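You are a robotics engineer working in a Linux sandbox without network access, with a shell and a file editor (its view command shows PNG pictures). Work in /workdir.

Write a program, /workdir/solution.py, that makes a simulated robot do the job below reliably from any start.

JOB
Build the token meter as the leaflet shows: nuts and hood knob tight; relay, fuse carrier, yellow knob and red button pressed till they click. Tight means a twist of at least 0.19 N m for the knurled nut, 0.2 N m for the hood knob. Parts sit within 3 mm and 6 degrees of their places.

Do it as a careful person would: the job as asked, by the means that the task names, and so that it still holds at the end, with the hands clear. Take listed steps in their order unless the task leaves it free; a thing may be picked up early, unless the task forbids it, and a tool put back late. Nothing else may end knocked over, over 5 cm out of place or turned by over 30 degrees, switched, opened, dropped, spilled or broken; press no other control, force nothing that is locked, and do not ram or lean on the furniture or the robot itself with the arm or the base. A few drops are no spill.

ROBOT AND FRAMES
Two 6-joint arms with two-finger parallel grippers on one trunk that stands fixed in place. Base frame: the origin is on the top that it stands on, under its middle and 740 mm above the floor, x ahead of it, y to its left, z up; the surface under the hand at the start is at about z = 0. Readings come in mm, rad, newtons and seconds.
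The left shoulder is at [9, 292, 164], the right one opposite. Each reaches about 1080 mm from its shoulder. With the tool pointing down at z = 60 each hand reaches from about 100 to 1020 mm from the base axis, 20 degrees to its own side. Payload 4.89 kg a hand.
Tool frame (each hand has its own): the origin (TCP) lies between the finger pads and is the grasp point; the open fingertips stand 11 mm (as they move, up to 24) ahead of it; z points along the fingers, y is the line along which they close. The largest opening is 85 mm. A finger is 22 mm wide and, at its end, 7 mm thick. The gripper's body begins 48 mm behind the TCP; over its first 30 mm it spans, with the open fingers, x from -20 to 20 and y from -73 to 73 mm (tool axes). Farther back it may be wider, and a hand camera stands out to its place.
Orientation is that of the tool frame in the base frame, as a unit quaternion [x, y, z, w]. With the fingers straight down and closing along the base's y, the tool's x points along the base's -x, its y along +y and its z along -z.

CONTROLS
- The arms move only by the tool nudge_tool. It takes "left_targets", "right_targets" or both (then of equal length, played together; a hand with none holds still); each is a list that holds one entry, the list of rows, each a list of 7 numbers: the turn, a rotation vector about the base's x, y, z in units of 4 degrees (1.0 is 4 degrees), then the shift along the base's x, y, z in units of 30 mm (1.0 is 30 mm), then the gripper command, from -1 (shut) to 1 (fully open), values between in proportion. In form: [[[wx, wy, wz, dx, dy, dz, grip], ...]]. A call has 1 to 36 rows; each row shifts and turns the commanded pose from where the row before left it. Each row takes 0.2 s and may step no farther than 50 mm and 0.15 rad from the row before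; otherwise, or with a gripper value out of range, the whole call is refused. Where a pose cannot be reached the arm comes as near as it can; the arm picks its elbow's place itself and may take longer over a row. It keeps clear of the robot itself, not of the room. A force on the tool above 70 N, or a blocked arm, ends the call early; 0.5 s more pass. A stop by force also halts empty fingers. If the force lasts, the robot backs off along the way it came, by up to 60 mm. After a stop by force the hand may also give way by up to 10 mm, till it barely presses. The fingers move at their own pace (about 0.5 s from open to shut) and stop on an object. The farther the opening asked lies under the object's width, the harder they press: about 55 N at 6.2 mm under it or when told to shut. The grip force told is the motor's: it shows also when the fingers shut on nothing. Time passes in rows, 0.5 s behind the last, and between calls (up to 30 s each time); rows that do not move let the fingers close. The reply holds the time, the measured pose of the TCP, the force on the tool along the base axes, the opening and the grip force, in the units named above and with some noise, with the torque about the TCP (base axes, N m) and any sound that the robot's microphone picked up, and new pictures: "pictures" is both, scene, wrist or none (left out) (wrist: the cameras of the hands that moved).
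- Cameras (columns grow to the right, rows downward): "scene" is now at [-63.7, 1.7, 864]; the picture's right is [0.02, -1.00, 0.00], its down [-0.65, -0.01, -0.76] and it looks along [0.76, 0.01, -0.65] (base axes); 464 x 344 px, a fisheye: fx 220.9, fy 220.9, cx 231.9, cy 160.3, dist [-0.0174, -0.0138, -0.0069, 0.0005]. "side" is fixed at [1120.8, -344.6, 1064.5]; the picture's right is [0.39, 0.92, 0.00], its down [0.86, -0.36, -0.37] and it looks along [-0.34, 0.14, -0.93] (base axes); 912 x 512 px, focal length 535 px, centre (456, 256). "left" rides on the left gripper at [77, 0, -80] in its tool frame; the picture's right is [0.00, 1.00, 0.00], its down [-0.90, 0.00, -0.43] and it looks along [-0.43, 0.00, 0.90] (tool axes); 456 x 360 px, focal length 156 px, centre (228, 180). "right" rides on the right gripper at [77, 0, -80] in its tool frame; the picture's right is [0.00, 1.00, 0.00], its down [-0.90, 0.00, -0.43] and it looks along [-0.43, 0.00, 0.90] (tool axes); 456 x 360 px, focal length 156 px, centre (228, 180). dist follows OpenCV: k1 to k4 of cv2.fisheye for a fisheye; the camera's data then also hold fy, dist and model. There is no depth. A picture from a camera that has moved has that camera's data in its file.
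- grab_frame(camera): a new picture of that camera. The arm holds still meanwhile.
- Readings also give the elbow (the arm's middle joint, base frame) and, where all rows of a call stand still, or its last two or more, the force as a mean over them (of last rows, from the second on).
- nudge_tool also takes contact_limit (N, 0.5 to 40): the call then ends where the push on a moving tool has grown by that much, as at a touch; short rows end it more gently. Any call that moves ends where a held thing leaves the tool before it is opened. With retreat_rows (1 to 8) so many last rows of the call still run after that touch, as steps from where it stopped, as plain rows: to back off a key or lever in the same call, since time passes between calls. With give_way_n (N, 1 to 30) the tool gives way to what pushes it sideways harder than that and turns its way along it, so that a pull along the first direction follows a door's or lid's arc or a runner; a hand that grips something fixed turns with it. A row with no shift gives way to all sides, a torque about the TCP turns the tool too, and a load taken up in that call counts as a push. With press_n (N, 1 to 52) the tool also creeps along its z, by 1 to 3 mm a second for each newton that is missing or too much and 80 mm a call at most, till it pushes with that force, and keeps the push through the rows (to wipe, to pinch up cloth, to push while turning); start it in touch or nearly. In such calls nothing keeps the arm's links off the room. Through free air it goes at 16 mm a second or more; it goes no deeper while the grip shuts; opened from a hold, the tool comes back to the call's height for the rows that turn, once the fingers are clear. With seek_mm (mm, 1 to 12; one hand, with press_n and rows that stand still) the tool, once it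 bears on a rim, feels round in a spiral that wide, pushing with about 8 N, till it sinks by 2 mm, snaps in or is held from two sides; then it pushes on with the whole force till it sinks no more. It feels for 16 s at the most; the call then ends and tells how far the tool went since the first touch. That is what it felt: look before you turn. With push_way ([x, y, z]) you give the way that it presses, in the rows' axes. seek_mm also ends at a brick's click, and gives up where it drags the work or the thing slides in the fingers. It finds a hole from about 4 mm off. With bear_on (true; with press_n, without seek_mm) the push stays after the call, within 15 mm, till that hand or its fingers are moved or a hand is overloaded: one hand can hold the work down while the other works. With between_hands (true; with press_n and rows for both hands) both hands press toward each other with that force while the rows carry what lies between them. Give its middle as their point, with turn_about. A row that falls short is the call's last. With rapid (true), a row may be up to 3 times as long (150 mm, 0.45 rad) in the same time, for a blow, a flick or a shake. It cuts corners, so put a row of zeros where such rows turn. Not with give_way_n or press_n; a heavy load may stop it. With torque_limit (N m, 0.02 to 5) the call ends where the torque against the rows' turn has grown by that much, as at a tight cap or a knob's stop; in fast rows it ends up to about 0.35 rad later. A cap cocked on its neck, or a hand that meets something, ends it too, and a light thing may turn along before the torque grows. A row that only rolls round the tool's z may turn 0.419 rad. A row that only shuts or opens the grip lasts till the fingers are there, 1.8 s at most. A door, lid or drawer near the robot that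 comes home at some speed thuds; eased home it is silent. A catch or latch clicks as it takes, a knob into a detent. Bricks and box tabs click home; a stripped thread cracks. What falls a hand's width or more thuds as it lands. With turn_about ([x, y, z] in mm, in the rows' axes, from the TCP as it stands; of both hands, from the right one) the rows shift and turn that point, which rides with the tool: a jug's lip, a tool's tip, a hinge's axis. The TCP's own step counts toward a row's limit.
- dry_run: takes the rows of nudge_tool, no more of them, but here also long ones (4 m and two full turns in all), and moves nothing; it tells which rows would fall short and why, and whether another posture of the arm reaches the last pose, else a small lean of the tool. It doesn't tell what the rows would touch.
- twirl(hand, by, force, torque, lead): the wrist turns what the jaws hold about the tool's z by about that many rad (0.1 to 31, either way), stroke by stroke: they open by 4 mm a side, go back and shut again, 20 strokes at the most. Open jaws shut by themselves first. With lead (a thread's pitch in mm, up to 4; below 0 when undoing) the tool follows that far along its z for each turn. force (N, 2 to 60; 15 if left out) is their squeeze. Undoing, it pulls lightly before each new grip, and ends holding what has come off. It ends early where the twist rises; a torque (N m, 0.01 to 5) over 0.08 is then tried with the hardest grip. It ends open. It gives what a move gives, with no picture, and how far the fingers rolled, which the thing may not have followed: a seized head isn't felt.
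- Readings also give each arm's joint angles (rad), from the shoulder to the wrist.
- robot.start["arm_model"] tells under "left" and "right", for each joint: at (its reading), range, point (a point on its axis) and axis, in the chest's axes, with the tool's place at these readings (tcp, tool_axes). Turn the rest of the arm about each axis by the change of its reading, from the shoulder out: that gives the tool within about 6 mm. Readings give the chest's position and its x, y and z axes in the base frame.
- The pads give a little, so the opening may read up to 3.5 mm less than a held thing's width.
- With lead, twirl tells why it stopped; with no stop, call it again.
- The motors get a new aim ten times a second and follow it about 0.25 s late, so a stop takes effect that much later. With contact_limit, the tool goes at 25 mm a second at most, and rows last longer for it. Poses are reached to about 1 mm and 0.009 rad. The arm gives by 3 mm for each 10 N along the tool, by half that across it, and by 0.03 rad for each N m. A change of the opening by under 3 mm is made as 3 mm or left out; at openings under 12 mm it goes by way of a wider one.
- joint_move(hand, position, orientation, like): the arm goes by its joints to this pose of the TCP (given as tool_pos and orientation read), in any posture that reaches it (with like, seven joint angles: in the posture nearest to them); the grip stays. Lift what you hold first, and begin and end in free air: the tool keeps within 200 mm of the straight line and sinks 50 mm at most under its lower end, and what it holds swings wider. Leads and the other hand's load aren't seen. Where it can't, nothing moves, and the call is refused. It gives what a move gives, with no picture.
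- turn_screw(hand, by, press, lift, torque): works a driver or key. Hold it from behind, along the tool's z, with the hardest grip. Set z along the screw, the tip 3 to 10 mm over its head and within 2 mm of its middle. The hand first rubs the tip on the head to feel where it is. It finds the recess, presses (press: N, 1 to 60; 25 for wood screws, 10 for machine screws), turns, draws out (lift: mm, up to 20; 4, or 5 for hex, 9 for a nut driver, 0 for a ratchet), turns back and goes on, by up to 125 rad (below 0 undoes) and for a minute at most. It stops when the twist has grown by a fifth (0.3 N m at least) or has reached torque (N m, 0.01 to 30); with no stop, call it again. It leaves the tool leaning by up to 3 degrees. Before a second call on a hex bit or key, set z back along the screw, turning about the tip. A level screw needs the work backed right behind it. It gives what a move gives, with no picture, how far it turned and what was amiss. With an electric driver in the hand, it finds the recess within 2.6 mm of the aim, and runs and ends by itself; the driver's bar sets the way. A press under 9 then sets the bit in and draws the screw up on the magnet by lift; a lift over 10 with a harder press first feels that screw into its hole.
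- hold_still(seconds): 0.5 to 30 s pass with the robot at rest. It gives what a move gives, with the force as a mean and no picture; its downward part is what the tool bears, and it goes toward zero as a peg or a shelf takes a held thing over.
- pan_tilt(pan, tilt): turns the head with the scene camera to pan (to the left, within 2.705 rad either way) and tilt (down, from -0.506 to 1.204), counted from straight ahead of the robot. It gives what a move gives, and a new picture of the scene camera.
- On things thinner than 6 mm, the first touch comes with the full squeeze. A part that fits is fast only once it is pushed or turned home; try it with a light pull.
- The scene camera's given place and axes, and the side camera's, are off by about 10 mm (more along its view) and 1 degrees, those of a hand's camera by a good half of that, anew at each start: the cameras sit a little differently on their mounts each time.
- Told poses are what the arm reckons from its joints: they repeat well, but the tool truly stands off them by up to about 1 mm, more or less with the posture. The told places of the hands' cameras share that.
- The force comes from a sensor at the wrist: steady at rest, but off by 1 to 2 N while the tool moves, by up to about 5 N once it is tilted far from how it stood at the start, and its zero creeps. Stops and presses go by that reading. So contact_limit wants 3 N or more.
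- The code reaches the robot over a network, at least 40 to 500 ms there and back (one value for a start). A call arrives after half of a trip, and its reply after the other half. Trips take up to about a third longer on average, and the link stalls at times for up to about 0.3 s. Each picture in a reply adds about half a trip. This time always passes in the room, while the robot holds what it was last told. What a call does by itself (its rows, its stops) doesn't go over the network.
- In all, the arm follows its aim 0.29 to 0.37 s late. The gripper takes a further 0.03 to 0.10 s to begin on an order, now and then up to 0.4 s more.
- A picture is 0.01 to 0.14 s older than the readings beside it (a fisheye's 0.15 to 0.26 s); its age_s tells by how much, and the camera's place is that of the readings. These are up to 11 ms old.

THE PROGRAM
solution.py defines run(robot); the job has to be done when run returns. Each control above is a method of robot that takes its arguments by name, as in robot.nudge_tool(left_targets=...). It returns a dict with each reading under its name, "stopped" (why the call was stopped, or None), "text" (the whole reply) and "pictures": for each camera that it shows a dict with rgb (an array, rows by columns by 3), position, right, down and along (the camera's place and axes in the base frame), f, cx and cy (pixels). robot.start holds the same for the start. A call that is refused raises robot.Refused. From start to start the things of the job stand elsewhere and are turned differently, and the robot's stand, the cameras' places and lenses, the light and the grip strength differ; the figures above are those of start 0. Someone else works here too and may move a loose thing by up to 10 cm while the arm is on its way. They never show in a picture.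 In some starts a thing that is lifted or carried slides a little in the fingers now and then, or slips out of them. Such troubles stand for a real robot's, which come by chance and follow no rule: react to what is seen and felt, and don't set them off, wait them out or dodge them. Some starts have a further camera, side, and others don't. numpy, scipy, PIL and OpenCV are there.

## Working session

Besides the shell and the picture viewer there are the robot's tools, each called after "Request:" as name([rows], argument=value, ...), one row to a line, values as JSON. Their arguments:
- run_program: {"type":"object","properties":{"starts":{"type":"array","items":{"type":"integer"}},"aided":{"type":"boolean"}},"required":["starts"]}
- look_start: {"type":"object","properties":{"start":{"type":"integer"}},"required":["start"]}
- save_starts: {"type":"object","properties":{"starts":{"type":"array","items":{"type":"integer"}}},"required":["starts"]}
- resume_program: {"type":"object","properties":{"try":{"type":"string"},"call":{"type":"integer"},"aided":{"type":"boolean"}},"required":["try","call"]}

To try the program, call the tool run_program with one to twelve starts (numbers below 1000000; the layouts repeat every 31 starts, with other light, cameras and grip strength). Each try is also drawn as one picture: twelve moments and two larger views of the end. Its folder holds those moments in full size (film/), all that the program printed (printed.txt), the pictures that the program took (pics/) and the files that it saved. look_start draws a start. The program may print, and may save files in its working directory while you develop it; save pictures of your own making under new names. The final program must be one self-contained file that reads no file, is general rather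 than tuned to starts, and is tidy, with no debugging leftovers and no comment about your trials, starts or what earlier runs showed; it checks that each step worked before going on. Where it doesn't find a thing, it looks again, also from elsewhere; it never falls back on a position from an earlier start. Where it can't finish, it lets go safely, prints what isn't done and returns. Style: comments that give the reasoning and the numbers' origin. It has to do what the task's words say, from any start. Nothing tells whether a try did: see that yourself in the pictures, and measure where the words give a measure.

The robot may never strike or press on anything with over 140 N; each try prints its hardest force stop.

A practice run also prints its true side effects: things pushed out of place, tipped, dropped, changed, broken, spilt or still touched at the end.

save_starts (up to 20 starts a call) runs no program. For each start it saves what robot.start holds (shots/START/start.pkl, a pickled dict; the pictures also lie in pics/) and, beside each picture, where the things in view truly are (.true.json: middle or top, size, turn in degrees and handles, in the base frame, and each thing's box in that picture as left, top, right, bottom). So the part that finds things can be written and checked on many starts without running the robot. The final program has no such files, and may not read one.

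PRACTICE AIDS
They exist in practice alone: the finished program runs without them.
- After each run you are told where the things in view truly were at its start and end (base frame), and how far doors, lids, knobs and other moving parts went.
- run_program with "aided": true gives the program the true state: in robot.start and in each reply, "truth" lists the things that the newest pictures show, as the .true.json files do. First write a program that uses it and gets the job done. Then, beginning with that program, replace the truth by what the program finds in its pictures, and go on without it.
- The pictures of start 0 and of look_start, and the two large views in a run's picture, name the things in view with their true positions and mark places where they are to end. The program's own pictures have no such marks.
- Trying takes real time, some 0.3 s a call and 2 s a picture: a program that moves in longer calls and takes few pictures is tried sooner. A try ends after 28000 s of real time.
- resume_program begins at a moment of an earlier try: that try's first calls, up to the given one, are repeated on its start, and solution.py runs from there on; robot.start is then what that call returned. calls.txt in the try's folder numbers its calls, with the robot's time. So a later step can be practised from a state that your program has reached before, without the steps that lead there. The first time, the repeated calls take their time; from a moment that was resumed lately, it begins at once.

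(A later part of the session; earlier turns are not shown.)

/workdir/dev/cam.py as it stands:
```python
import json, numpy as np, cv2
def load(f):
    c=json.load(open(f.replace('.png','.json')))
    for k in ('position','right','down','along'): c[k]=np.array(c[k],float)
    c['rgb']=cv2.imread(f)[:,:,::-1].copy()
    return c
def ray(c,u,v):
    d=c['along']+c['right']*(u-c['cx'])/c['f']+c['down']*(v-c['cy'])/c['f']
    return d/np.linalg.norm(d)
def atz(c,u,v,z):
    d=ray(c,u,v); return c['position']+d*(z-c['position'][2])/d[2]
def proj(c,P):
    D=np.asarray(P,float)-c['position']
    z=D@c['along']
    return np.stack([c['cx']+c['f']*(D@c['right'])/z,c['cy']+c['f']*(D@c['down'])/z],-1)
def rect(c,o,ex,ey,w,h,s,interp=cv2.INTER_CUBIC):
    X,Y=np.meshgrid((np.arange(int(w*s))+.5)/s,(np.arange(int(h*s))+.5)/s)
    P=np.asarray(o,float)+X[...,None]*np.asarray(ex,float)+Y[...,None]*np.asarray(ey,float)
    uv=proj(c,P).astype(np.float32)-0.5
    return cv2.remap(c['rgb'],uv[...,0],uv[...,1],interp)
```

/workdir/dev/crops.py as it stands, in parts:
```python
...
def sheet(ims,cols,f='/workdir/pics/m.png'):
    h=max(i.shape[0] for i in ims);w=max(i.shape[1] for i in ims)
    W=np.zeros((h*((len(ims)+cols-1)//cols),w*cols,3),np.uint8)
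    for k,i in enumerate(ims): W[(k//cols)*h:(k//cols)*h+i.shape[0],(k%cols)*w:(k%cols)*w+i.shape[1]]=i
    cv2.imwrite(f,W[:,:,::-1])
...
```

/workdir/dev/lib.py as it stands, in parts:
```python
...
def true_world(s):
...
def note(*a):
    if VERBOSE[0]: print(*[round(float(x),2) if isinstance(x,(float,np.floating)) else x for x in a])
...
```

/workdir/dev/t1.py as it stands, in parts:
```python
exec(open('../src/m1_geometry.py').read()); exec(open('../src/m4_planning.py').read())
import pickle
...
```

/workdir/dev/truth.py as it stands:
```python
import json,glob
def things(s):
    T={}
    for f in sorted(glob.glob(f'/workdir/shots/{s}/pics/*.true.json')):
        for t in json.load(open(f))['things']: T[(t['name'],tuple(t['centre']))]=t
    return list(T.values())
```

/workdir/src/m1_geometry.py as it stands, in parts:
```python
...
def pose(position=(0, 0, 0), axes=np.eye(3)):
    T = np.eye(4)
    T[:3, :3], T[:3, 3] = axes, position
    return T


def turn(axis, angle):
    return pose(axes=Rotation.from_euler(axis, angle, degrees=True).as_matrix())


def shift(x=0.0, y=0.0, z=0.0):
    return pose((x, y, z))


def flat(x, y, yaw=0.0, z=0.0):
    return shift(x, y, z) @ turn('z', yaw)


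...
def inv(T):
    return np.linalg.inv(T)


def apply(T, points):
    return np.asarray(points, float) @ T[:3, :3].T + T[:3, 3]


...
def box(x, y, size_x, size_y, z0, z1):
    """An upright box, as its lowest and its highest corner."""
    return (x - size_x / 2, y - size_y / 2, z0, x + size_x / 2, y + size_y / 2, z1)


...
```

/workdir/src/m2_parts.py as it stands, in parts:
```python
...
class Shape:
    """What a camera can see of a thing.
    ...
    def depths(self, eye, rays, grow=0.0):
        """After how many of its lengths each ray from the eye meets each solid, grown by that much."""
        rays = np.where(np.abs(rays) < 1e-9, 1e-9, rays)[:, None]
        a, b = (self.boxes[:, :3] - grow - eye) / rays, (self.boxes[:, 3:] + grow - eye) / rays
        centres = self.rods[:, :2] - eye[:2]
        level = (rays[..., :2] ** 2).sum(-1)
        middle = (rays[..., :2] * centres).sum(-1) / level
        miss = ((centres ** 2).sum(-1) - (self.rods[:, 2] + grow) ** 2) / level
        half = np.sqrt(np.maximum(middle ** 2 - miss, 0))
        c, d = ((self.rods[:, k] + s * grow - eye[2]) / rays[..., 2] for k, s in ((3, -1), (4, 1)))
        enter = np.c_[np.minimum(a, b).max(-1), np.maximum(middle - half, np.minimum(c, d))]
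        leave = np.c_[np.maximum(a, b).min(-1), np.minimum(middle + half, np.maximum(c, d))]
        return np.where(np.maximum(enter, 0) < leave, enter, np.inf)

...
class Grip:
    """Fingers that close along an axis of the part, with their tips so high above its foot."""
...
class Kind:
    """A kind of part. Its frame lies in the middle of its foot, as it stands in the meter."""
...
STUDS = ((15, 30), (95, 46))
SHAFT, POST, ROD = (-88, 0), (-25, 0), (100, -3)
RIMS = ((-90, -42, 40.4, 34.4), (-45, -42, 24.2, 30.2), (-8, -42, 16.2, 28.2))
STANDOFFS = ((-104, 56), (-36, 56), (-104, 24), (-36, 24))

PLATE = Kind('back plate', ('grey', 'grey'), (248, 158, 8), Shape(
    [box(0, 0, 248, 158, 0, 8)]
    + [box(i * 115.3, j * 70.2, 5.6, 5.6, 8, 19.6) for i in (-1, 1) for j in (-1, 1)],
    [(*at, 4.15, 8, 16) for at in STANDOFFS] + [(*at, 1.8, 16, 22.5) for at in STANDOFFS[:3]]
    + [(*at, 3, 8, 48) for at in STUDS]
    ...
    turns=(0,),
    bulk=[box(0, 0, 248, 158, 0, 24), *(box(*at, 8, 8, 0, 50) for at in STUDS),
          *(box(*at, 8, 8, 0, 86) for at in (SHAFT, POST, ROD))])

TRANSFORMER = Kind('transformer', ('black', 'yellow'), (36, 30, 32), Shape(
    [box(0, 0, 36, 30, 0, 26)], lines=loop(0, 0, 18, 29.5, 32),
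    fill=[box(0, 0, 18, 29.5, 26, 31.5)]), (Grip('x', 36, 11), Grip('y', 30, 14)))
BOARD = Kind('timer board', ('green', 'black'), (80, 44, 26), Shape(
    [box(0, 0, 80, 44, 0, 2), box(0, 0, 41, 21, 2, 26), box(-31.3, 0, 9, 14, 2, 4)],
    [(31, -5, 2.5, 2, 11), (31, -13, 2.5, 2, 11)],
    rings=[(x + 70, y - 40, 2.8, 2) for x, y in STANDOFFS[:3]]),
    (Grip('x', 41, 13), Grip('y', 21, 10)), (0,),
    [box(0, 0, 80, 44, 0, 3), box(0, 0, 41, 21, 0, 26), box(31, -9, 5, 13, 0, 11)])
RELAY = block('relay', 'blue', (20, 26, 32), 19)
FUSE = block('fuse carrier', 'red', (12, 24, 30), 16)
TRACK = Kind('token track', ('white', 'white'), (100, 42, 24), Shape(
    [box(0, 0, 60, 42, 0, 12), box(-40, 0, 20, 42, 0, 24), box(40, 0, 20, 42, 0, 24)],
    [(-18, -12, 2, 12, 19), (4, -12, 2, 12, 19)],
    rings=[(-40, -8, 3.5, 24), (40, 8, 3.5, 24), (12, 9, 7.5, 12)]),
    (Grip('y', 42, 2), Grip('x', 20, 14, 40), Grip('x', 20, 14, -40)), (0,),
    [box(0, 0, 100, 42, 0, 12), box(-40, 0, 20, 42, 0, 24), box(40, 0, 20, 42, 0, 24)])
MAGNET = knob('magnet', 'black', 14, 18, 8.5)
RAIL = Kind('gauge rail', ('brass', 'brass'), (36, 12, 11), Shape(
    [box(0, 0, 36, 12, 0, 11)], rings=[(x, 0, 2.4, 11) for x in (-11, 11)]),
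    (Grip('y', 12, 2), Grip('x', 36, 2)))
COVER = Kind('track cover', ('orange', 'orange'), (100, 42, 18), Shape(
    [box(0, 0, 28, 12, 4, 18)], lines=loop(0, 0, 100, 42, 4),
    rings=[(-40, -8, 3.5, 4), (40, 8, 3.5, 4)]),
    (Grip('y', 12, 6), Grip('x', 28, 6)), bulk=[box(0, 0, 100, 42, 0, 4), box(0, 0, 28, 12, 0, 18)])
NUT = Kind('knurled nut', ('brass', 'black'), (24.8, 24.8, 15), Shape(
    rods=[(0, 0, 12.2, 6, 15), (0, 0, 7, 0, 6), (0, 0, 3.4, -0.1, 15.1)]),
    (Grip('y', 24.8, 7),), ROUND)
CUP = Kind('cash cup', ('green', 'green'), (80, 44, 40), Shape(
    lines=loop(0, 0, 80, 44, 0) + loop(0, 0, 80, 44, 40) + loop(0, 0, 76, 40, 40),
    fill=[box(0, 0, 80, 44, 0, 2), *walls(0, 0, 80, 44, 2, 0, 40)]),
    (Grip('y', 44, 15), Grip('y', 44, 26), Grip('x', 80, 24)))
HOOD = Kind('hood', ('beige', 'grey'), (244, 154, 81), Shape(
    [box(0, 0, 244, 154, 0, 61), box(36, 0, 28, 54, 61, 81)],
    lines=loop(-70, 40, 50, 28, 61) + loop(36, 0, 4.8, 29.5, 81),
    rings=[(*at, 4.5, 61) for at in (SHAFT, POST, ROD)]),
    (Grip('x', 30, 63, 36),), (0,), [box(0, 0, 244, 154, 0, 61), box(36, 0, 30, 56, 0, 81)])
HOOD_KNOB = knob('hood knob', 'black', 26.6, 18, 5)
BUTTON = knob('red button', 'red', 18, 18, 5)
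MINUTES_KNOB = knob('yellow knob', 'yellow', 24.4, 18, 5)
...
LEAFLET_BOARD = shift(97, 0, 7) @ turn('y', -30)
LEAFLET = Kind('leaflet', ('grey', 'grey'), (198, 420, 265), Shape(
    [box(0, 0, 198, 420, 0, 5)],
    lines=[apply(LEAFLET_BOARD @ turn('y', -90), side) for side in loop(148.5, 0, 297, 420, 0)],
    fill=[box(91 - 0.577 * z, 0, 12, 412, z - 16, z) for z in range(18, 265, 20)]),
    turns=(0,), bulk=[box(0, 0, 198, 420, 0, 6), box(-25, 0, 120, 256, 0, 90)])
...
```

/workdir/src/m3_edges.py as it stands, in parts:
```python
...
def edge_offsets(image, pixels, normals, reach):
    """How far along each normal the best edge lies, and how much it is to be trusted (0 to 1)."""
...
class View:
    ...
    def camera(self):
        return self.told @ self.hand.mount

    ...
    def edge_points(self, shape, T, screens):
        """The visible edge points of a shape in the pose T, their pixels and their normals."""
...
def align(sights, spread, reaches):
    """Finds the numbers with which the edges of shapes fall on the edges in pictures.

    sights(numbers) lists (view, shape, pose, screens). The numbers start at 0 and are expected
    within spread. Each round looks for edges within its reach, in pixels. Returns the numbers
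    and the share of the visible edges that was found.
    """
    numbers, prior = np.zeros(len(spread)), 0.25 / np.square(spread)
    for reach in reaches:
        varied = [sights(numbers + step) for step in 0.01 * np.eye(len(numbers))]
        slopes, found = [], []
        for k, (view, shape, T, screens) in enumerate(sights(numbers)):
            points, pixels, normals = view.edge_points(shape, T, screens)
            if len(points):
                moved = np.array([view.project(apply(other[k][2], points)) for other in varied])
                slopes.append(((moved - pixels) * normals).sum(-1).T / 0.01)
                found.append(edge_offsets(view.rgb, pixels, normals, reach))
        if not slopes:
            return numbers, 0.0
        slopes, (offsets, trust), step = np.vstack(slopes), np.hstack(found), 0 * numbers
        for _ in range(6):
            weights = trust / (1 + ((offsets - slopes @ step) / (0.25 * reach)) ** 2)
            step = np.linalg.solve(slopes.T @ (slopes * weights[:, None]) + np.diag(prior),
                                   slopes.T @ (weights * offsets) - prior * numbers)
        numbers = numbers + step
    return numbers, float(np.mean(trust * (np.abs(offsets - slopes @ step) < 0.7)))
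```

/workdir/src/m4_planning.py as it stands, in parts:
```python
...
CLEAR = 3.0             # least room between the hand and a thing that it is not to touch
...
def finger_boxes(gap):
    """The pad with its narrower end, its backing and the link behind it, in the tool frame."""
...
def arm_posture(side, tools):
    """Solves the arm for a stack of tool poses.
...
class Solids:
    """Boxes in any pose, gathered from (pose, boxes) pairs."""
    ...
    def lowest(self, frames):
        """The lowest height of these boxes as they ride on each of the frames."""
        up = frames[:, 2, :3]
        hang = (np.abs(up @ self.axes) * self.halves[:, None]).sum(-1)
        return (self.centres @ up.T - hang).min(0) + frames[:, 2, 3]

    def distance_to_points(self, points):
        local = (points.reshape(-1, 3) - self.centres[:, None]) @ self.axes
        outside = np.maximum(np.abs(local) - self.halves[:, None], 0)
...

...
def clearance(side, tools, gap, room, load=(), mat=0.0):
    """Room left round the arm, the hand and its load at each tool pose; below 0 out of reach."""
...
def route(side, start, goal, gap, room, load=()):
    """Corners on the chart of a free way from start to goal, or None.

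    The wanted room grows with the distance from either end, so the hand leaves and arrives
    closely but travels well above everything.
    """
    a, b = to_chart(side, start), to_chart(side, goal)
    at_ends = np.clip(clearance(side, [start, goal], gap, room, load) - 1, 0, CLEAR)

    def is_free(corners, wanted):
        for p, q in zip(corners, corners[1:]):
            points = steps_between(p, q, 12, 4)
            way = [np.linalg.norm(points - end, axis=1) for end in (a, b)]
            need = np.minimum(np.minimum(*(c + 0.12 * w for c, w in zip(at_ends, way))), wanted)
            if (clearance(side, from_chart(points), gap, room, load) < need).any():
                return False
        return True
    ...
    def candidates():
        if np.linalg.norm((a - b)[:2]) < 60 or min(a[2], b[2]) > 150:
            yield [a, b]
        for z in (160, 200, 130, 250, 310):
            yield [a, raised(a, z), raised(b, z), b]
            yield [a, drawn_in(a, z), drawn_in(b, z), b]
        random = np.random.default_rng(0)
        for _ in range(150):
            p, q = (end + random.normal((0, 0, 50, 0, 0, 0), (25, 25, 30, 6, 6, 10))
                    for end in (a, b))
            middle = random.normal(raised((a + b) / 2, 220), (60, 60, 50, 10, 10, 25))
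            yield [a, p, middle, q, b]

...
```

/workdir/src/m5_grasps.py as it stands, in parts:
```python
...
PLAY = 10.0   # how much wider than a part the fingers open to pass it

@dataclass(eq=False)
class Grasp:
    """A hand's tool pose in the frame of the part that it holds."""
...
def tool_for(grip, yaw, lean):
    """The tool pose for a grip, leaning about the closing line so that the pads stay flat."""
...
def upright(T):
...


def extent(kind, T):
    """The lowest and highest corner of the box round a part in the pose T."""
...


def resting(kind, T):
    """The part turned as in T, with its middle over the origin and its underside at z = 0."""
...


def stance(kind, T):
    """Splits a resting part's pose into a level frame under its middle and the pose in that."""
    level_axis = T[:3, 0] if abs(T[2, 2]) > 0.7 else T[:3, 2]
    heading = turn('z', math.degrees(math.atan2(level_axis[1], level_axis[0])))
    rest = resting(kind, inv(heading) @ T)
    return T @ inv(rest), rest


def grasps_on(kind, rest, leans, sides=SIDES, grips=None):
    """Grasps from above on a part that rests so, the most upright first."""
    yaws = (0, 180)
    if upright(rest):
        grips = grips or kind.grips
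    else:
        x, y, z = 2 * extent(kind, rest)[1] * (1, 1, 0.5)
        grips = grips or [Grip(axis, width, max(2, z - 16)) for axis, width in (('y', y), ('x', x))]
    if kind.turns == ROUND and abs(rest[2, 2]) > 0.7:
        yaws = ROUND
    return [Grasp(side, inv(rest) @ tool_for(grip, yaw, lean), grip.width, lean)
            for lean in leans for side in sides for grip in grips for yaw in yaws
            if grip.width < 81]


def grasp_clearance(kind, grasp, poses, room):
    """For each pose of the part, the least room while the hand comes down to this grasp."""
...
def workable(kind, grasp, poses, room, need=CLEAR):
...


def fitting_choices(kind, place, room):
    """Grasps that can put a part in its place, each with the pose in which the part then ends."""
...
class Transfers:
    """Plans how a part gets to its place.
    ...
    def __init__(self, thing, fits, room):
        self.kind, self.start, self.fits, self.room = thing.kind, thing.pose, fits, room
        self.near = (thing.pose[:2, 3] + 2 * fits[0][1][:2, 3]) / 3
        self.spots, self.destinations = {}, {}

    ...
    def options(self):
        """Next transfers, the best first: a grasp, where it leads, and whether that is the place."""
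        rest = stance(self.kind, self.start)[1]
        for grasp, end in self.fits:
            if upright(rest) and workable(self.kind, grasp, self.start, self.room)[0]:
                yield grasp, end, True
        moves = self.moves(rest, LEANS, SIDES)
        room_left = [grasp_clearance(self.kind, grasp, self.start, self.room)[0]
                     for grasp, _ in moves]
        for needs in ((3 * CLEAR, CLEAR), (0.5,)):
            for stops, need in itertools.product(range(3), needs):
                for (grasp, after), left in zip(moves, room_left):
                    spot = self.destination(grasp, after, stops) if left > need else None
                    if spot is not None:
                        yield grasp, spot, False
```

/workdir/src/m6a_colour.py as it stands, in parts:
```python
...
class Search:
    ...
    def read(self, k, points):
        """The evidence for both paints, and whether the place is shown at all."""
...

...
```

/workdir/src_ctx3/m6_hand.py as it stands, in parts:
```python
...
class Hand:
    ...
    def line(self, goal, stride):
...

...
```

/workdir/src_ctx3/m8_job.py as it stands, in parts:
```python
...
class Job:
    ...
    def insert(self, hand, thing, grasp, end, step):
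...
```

View /workdir/pics/m.png

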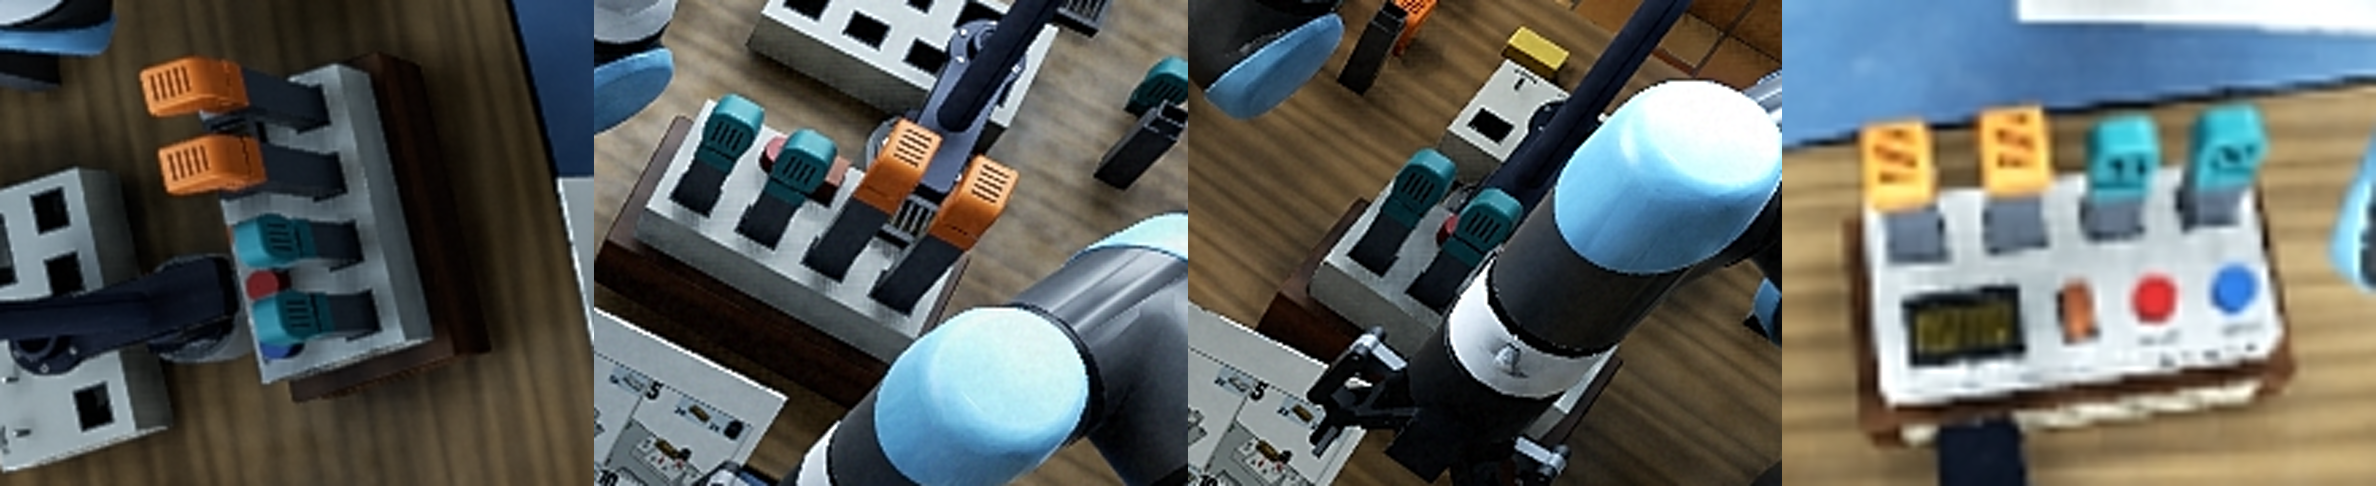

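```bash
cd /workdir && python3 - <<'E'
import sys,glob,os; sys.path.insert(0,'dev')
from cam import *
np.set_printoptions(precision=0,suppress=True)
A,B,C,S=[load(f'shots/{s}/pics/000_{n}.png') for s,n in ((17,'side'),(19,'side'),(20,'side'),(1,'scene'))]
def fray(c,u,v):
    K=np.array([[c['f'],0,c['cx']],[0,c['fy'],c['cy']],[0,0,1]]); x,y=cv2.fisheye.undistortPoints(np.array([[[u,v]]],float),K,np.array(c['dist']))[0,0]
    d=c['along']+x*c['right']+y*c['down']; return d/np.linalg.norm(d)
def tri(R):
    M=sum(np.eye(3)-np.outer(d,d) for o,d in R); P=np.linalg.solve(M,sum((np.eye(3)-np.outer(d,d))@o for o,d in R)); return P,np.array([np.linalg.norm(np.cross(P-o,d)) for o,d in R])
for name,a,b,s in (('teal',(275,318),(735,115),(2228,135)),('orange',(170,88),(990,180),(1897,150)),('box corner',(432,340),(637,215),(2245,175))):
    print(name,*tri([(A['position'],ray(A,a[0]/2.7+57,a[1]/2.7+191)),(B['position'],ray(B,(b[0]-594)/2.7+586,b[1]/2.7+18)),(S['position'],fray(S,(s[0]-1782)/5.4+185,s[1]/5.4+110))]))
E
```

```text
teal [ 199. -124.  259.] [63. 34. 32.]
orange [192.  53. 301.] [59. 28. 33.]
box corner [ 233. -157.  132.] [65. 31. 37.]
```

```bash
cd /workdir && python3 - <<'E'
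import sys,glob,os; sys.path.insert(0,'dev')
from cam import *
from crops import sheet
def fproj(c,P):
    D=P-c['position']; x,y,z=D@c['right'],D@c['down'],D@c['along']; r=np.hypot(x,y); t=np.arctan2(r,z); k=c['dist']; td=t*(1+k[0]*t**2+k[1]*t**4+k[2]*t**6+k[3]*t**8)
    return np.stack([c['cx']+c['f']*td*x/r,c['cy']+c['fy']*td*y/r],-1).astype(np.float32)
ims=[]
for s in range(31):
    c=load(f'shots/{s}/pics/000_scene.png')
    X,Y=np.meshgrid(np.arange(330,-10,-1.7),np.arange(240,-240,-1.7),indexing='ij'); uv=fproj(c,np.dstack([X,Y,0*X+200]))
    if uv[130,140,1]>335: continue
    im=cv2.remap(c['rgb'],uv[...,0],uv[...,1],cv2.INTER_CUBIC)
    for x in (0,100,200,300):
        for y in range(-200,201,100): cv2.circle(im,(int((240-y)/1.7),int((330-x)/1.7)),2,(255,0,255),-1)
    cv2.putText(im,str(s),(3,14),0,.5,(255,255,0)); ims.append(im)
sheet(ims[:18],6)
E
```

```text
(no output)
```

View /workdir/pics/m.png

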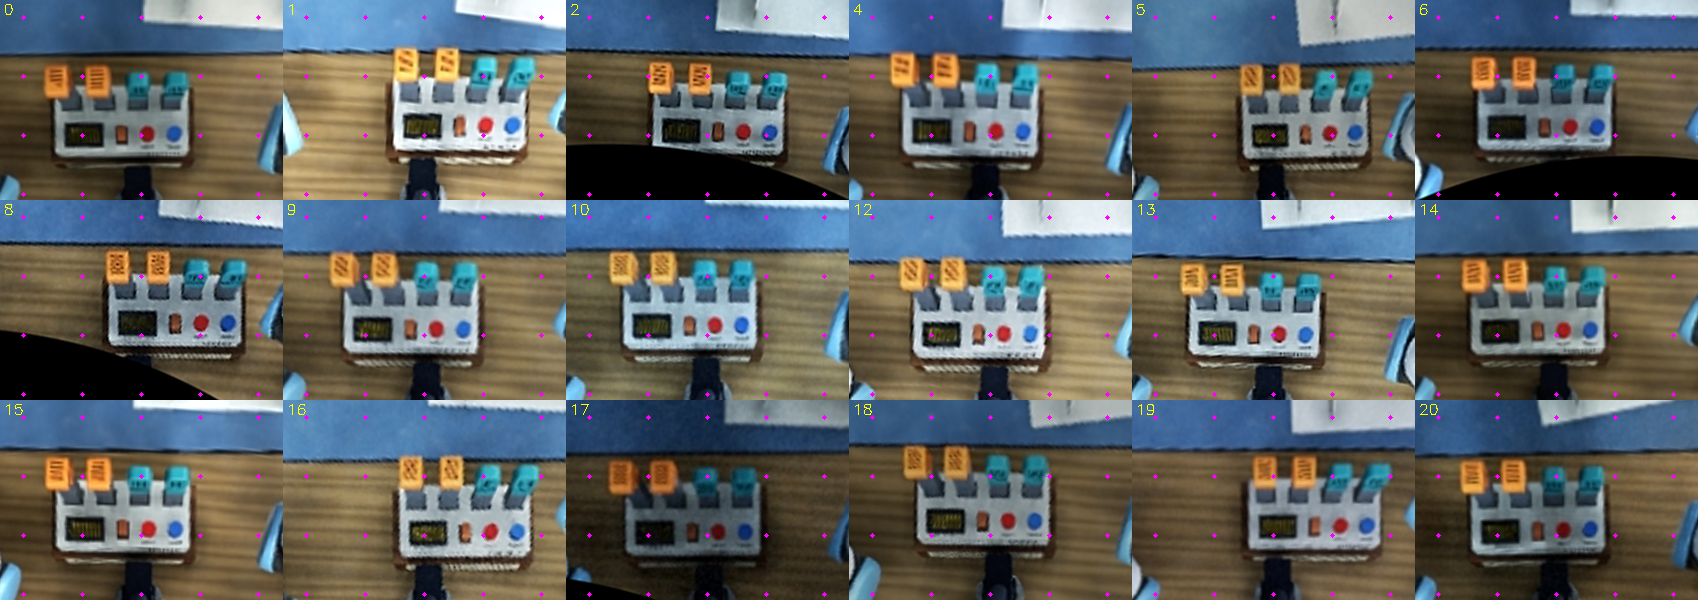

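```bash
cd /workdir && export OMP_NUM_THREADS=1 OPENBLAS_NUM_THREADS=1; python3 - <<'E'
import sys,glob,os; sys.path.insert(0,'dev')
from cam import *
np.set_printoptions(precision=0,suppress=True)
A,B,C,S=[load(f'shots/{s}/pics/000_{n}.png') for s,n in ((17,'side'),(19,'side'),(20,'side'),(1,'scene'))]
A['position']=A['position']-(0,100,0)
def fray(c,u,v):
    K=np.array([[c['f'],0,c['cx']],[0,c['fy'],c['cy']],[0,0,1]]); x,y=cv2.fisheye.undistortPoints(np.array([[[u,v]]],float),K,np.array(c['dist']))[0,0]
    d=c['along']+x*c['right']+y*c['down']; return d/np.linalg.norm(d)
def tri(R):
    M=sum(np.eye(3)-np.outer(d,d) for o,d in R); P=np.linalg.solve(M,sum((np.eye(3)-np.outer(d,d))@o for o,d in R)); return P,np.array([np.linalg.norm(np.cross(P-o,d)) for o,d in R])
for name,a,b,s in (('teal',(275,318),(735,115),(2228,135)),('orange',(170,88),(990,180),(1897,150)),('box corner',(432,340),(637,215),(2245,175))):
    print(name,*tri([(A['position'],ray(A,a[0]/2.7+57,a[1]/2.7+191)),(B['position'],ray(B,(b[0]-594)/2.7+586,b[1]/2.7+18)),(S['position'],fray(S,(s[0]-1782)/5.4+185,s[1]/5.4+110))]))
from lib import *
T=pose((764.8,102.3,136.9),Rotation.from_quat([0.422,0.907,0,0]).as_matrix())
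for T in (T,pose((762,102,152),T[:3,:3])):
  links,_,_=arm_posture('right',T[None]); a,b,r=links[0]
  room=Solids([(np.eye(4),[(170,-170,0,210,-130,262)])]); print(a,b,room.distance_to_points(np.linspace(a,b,60)).min())
E
```

```text
teal [ 193. -157.  239.] [2. 2. 0.]
orange [184.  24. 285.] [4. 4. 0.]
box corner [ 228. -191.  110.] [9. 8. 4.]
[[  -4.26 -297.88  164.  ]] [[ 327.81 -123.13  363.55]] 31.648254088606006
[[  -4.41 -297.95  164.  ]] [[ 325.84 -123.66  366.94]] 33.23224980073064
```

```bash
cd /workdir && cp -r src src_ctx4
python3 - <<'E'
import re
def sub(f,a,b,n=1):
    s=open(f).read(); assert s.count(a)>=1,(f,a); open(f,'w').write(s.replace(a,b) if n==0 else s.replace(a,b,n))
f='src/m2_parts.py'
sub(f,'''        """After how many of its lengths each ray from the eye meets each solid, grown by that much."""''','''        """After how many of its lengths each ray meets each solid, grown by that much."""''')
sub(f,'''PLATE = Kind('back plate', ('grey', 'grey'), (248, 158, 8), Shape(
    [box(0, 0, 248, 158, 0, 8)]
    + [box(i * 115.3, j * 70.2, 5.6, 5.6, 8, 19.6) for i in (-1, 1) for j in (-1, 1)],
''','''PEGS = [box(i * 115.3, j * 70.2, 5.6, 5.6, 8, 19.6) for i in (-1, 1) for j in (-1, 1)]

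PLATE = Kind('back plate', ('grey', 'grey'), (248, 158, 8), Shape(
    [box(0, 0, 248, 158, 0, 8), *PEGS],
''')
sub(f,'''STANDOFFS = ((-104, 56), (-36, 56), (-104, 24), (-36, 24))

PEGS''','''STANDOFFS = ((-104, 56), (-36, 56), (-104, 24), (-36, 24))
PEGS''')
sub(f,'''    bulk=[box(0, 0, 248, 158, 0, 24), *(box(*at, 8, 8, 0, 50) for at in STUDS),
          *(box(*at, 8, 8, 0, 86) for at in (SHAFT, POST, ROD))])''','''    bulk=[box(0, 0, 248, 158, 0, 8), *PEGS, *(box(*rim, 0, 16) for rim in RIMS),
          *(box(*at, 8, 8, 0, 22) for at in STANDOFFS), *(box(*at, 8, 8, 0, 50) for at in STUDS),
          *(box(*at, 8, 8, 0, 86) for at in (SHAFT, POST, ROD))])''')
sub(f,'''    (Grip('y', 12, 6), Grip('x', 28, 6)), bulk=[box(0, 0, 100, 42, 0, 4), box(0, 0, 28, 12, 0, 18)])''','''    (Grip('y', 12, 6), Grip('x', 28, 6)),
    bulk=[box(0, 0, 100, 42, 0, 4), box(0, 0, 28, 12, 0, 18)])''')
s=open(f).read()
s=s[:s.index('@dataclass(eq=False)\nclass Thing')].rstrip('\n')+'''

# A charger with four tall handsets stands before the trunk. The boxes are 100 mm wider than it
# is, since the robot does not always stand at the same place along the table.
FURNITURE = [box(140, -15, 200, 360, 0, 125), box(190, -15, 50, 330, 0, 245),
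             box(185, 42, 50, 210, 0, 292)]


@dataclass(eq=False)
class Thing:
    kind: Kind
    pose: np.ndarray
    fitted: bool = False
    tumbled: bool = False   # it may lie any way up, aslant or on the meter

    def solids(self):
        board = [(self.pose @ LEAFLET_BOARD, [box(-1, 0, 10, 428, 0, 303)])]
        return [(self.pose, self.kind.bulk), *(board if self.kind is LEAFLET else [])]

    def middle(self):
        return apply(self.pose, (0, 0, self.kind.size[2] / 2))


@dataclass
class Step:
    """A part and its place in the plate's frame.

    The part is clear of its seat when it is entry above that place. Lowered gently, it has found
    the seat if it comes nearer than engaged; on the seat's rim it stops at least 2 mm higher.
    """
    kind: Kind
    place: np.ndarray
    entry: float
    engaged: float = 2.5
    finish: str = 'set'


# The leaflet's order. The magnet goes before the rail, which would leave the fingers no room.
STEPS = [
    Step(TRANSFORMER, shift(-90, -42, 8), 8),
    Step(BOARD, shift(-70, 40, 16), 8),
    Step(RELAY, shift(-45, -42, 8), 9, 10.5, 'click'),
    Step(FUSE, shift(-8, -42, 8), 9, 10.5, 'click'),
    Step(TRACK, shift(55, 38, 8), 41),
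    Step(MAGNET, shift(67, 47, 13), 7),
    Step(RAIL, shift(48, 26, 20), 8),
    Step(COVER, shift(55, 38, 32), 17),
    Step(NUT, shift(*STUDS[0], 36), 12, 8, 'screw'),
    Step(NUT, shift(*STUDS[1], 36), 12, 8, 'screw'),
    Step(CUP, shift(62, -42, 8), 5, 0.8),
    Step(HOOD, shift(0, 0, 8), 20),
    Step(HOOD_KNOB, shift(*POST, 69), 13, 7.6, 'screw'),
    Step(BUTTON, shift(*ROD, 71), 13, 9.5, 'click'),
    Step(MINUTES_KNOB, shift(*SHAFT, 71), 13, 9.5, 'click'),
]
'''
open(f,'w').write(s)

f='src/m3_edges.py'
sub(f,'''    return numbers, float(np.mean(trust * (np.abs(offsets - slopes @ step) < 0.7)))''','''    # A handful of points proves little, so ten are counted as missed.
    return numbers, np.sum(trust * (np.abs(offsets - slopes @ step) < 0.7)) / (len(trust) + 10)


def has_slid(before, after, shape, held):
    """Whether a part has moved in the fingers between two pictures of that hand's camera.

    The pads let it move only in their own plane, which shifts it up or down the picture.
    """
    fingers = [(before.tool, before.fingers)]
    _, pixels, normals = before.edge_points(shape, before.tool @ held, fingers)
    if not len(pixels):
        return False
    offsets, trust = edge_offsets(before.rgb, pixels, normals, 3)
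    pixels, weights = pixels + offsets[:, None] * normals, trust * normals[:, 1] ** 2
    shifts, matches = np.arange(-12, 13), []
    for rows in shifts:
        offsets, trust = edge_offsets(after.rgb, pixels + (0, rows), normals, 1.5)
        matches.append(np.sum(weights * trust * (np.abs(offsets) < 0.7)))
    still = np.abs(shifts) < 2
    note('slide', weights.sum(), np.array(matches).round().astype(int))  #D
    return np.max(matches, where=~still, initial=0) > 1.3 * np.array(matches)[still].max() + 2''')

f='src/m4_planning.py'
sub(f,'''    at_ends = np.clip(clearance(side, [start, goal], gap, room, load) - 1, 0, CLEAR)
''','''    at_ends = np.minimum(clearance(side, [start, goal], gap, room, load) - 1, CLEAR)
    # How far the fingers or their load hang below the TCP.
    ends = np.array([start, goal])
    hang = max(ends[:, 2, 3] - Solids([(np.eye(4), finger_boxes(gap)), *load]).lowest(ends))
''')
sub(f,'''        if np.linalg.norm((a - b)[:2]) < 60 or min(a[2], b[2]) > 150:
            yield [a, b]
        for z in (160, 200, 130, 250, 310):
''','''        if np.linalg.norm((a - b)[:2]) < 60 or min(a[2], b[2]) > hang + 110:
            yield [a, b]
        # A load is carried as low as the things allow, so that it cannot fall far.
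        for z in hang + np.array((50, 80, 110, 150, 200, 270) if load else (110, 150, 200, 270)):
''')

f='src/m5_grasps.py'
sub(f,'''def stance(kind, T):
    """Splits a resting part's pose into a level frame under its middle and the pose in that."""
    level_axis = T[:3, 0] if abs(T[2, 2]) > 0.7 else T[:3, 2]
    heading = turn('z', math.degrees(math.atan2(level_axis[1], level_axis[0])))
    rest = resting(kind, inv(heading) @ T)
    return T @ inv(rest), rest
''','''def rests(kind):
    """The ways in which a part can rest: upright, upside down, or with its top toward x."""
    lying = [turn('y', 90) @ turn('z', spin) for spin in (0, 90, 180, 270)]
    return [resting(kind, T.round()) for T in (np.eye(4), turn('x', 180), *lying)]


def stance(kind, T):
    """Splits a pose into the rest that is nearest to it and the frame in which it rests so."""
    rest = max(rests(kind), key=lambda rest: rest[2, :3] @ T[2, :3])
    return T @ inv(rest), rest


def turned_over(kind, T):
    return T @ shift(z=kind.size[2]) @ turn('x', 180)
''')
sub(f,'''    x, y, z = 2 * extent(kind, rest)[1] * (1, 1, 0.5)
    quarter = -90 if rest[0, 2] > 0.7 else 90
    after = resting(kind, turn('y', quarter) @ rest)
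    # A little toward the end that comes up, so that the fingers end clear of the mat.
    grip = Grip('y', y, max(2, z / 2 - 10), math.copysign(x / 8, -quarter))
    for lean, side, (yaw, sign) in itertools.product((45, 52, 38), sides, ((0, 1), (180, -1))):
        tool = tool_for(grip, yaw, sign * math.copysign(lean, -quarter))
        if y + PLAY < 85:
            yield Grasp(side, inv(rest) @ tool, y, lean), after
''','''    for yaw in (0,) if rest[0, 2] > 0.7 else (0, 90, 180, 270):
        before = turn('z', yaw) @ rest
        x, y, z = 2 * extent(kind, before)[1] * (1, 1, 0.5)
        after = stance(kind, turn('y', -90) @ before)[1]
        # A little toward the end that comes up, so that the fingers end clear of the mat.
        grip = Grip('y', y, max(2, z / 2 - 10), x / 8)
        for lean, side, sign in itertools.product((45, 52, 38), sides, (1, -1)):
            if y < 81:
                tool = tool_for(grip, 90 - 90 * sign, sign * lean)
                yield Grasp(side, inv(before) @ tool, y, lean), after
''')
sub(f,'''        self.kind, self.start, self.fits, self.room = thing.kind, thing.pose, fits, room
''','''        self.kind, self.start, self.fits, self.room = thing.kind, thing.pose, fits, room
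        self.tumbled = thing.tumbled
''')
sub(f,'''        """Next transfers, the best first: a grasp, where it leads, and whether that is the place."""
        rest = stance(self.kind, self.start)[1]
        for grasp, end in self.fits:
            if upright(rest) and workable(self.kind, grasp, self.start, self.room)[0]:
''','''        """Next transfers, the best first: a grasp, where it leads, and if that is the place."""
        rest = stance(self.kind, self.start)[1]
        for grasp, end in self.fits if upright(rest) and not self.tumbled else ():
            if workable(self.kind, grasp, self.start, self.room)[0]:
''')
E
cat > dev/t2.py <<'E'
from lib import *
for s in range(int(sys.argv[1]),int(sys.argv[2])):
    W,plate,leaf=true_world(s); t0=time.time(); n=0; line=[]
    LF=Thing(LEAFLET,leaf).solids()+[(np.eye(4),FURNITURE)]
    for st in STEPS:
        th=[t for t in W if t.kind is st.kind and not t.fitted][0]
        if 'FLIP' in sys.argv and th.kind in (RELAY,FUSE): th.pose=flat(*th.pose[:2,3])@rests(th.kind)[1]
        fits=list(fitting_choices(st.kind,plate@st.place,Solids(LF)))
        room=Solids(LF+[(plate,PLATE.bulk)]+[(t.pose,t.kind.bulk) for t in W if t is not th])
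        txt=''; p0=th.pose[:2,3]
        for k in range(5):
            try: g,end,fin=next(Transfers(th,fits,room).options())
            except (StopIteration,IndexError) as e: txt+=' FAIL'; break
            r=route(g.side,shift(z=40)@th.pose@g.tool,shift(z=95 if fin else 20)@end@g.tool,g.width,room,g.load(st.kind))
            txt+=f' {g.side[0]}{g.lean}'+('' if r else 'NOROUTE')+('' if fin else f'>{end[0,3]:.0f},{end[1,3]:.0f}'); th.pose=end
            n+=1
            if fin: break
        th.pose=plate@st.place; th.fitted=True
        if txt.count('>')>(2 if th.kind in (RELAY,FUSE) else 1) or 'FAIL' in txt or 'NOROUTE' in txt or th.kind is HOOD: line.append(f'{st.kind.name[-6:]}({p0[0]:.0f},{p0[1]:.0f}){txt}')
    print(s,n,round(time.time()-t0),' | '.join(line),flush=True)
E
cd dev; export OMP_NUM_THREADS=1 OPENBLAS_NUM_THREADS=1; (python3 t2.py 0 16 > /tmp/a.txt 2>&1 &  python3 t2.py 16 31 > /tmp/b.txt 2>&1; wait); cat /tmp/a.txt /tmp/b.txt
```

```text
Still running in the background as job /tmp/bash_jobs.1000/55aebc164152 (pid 6061).
```

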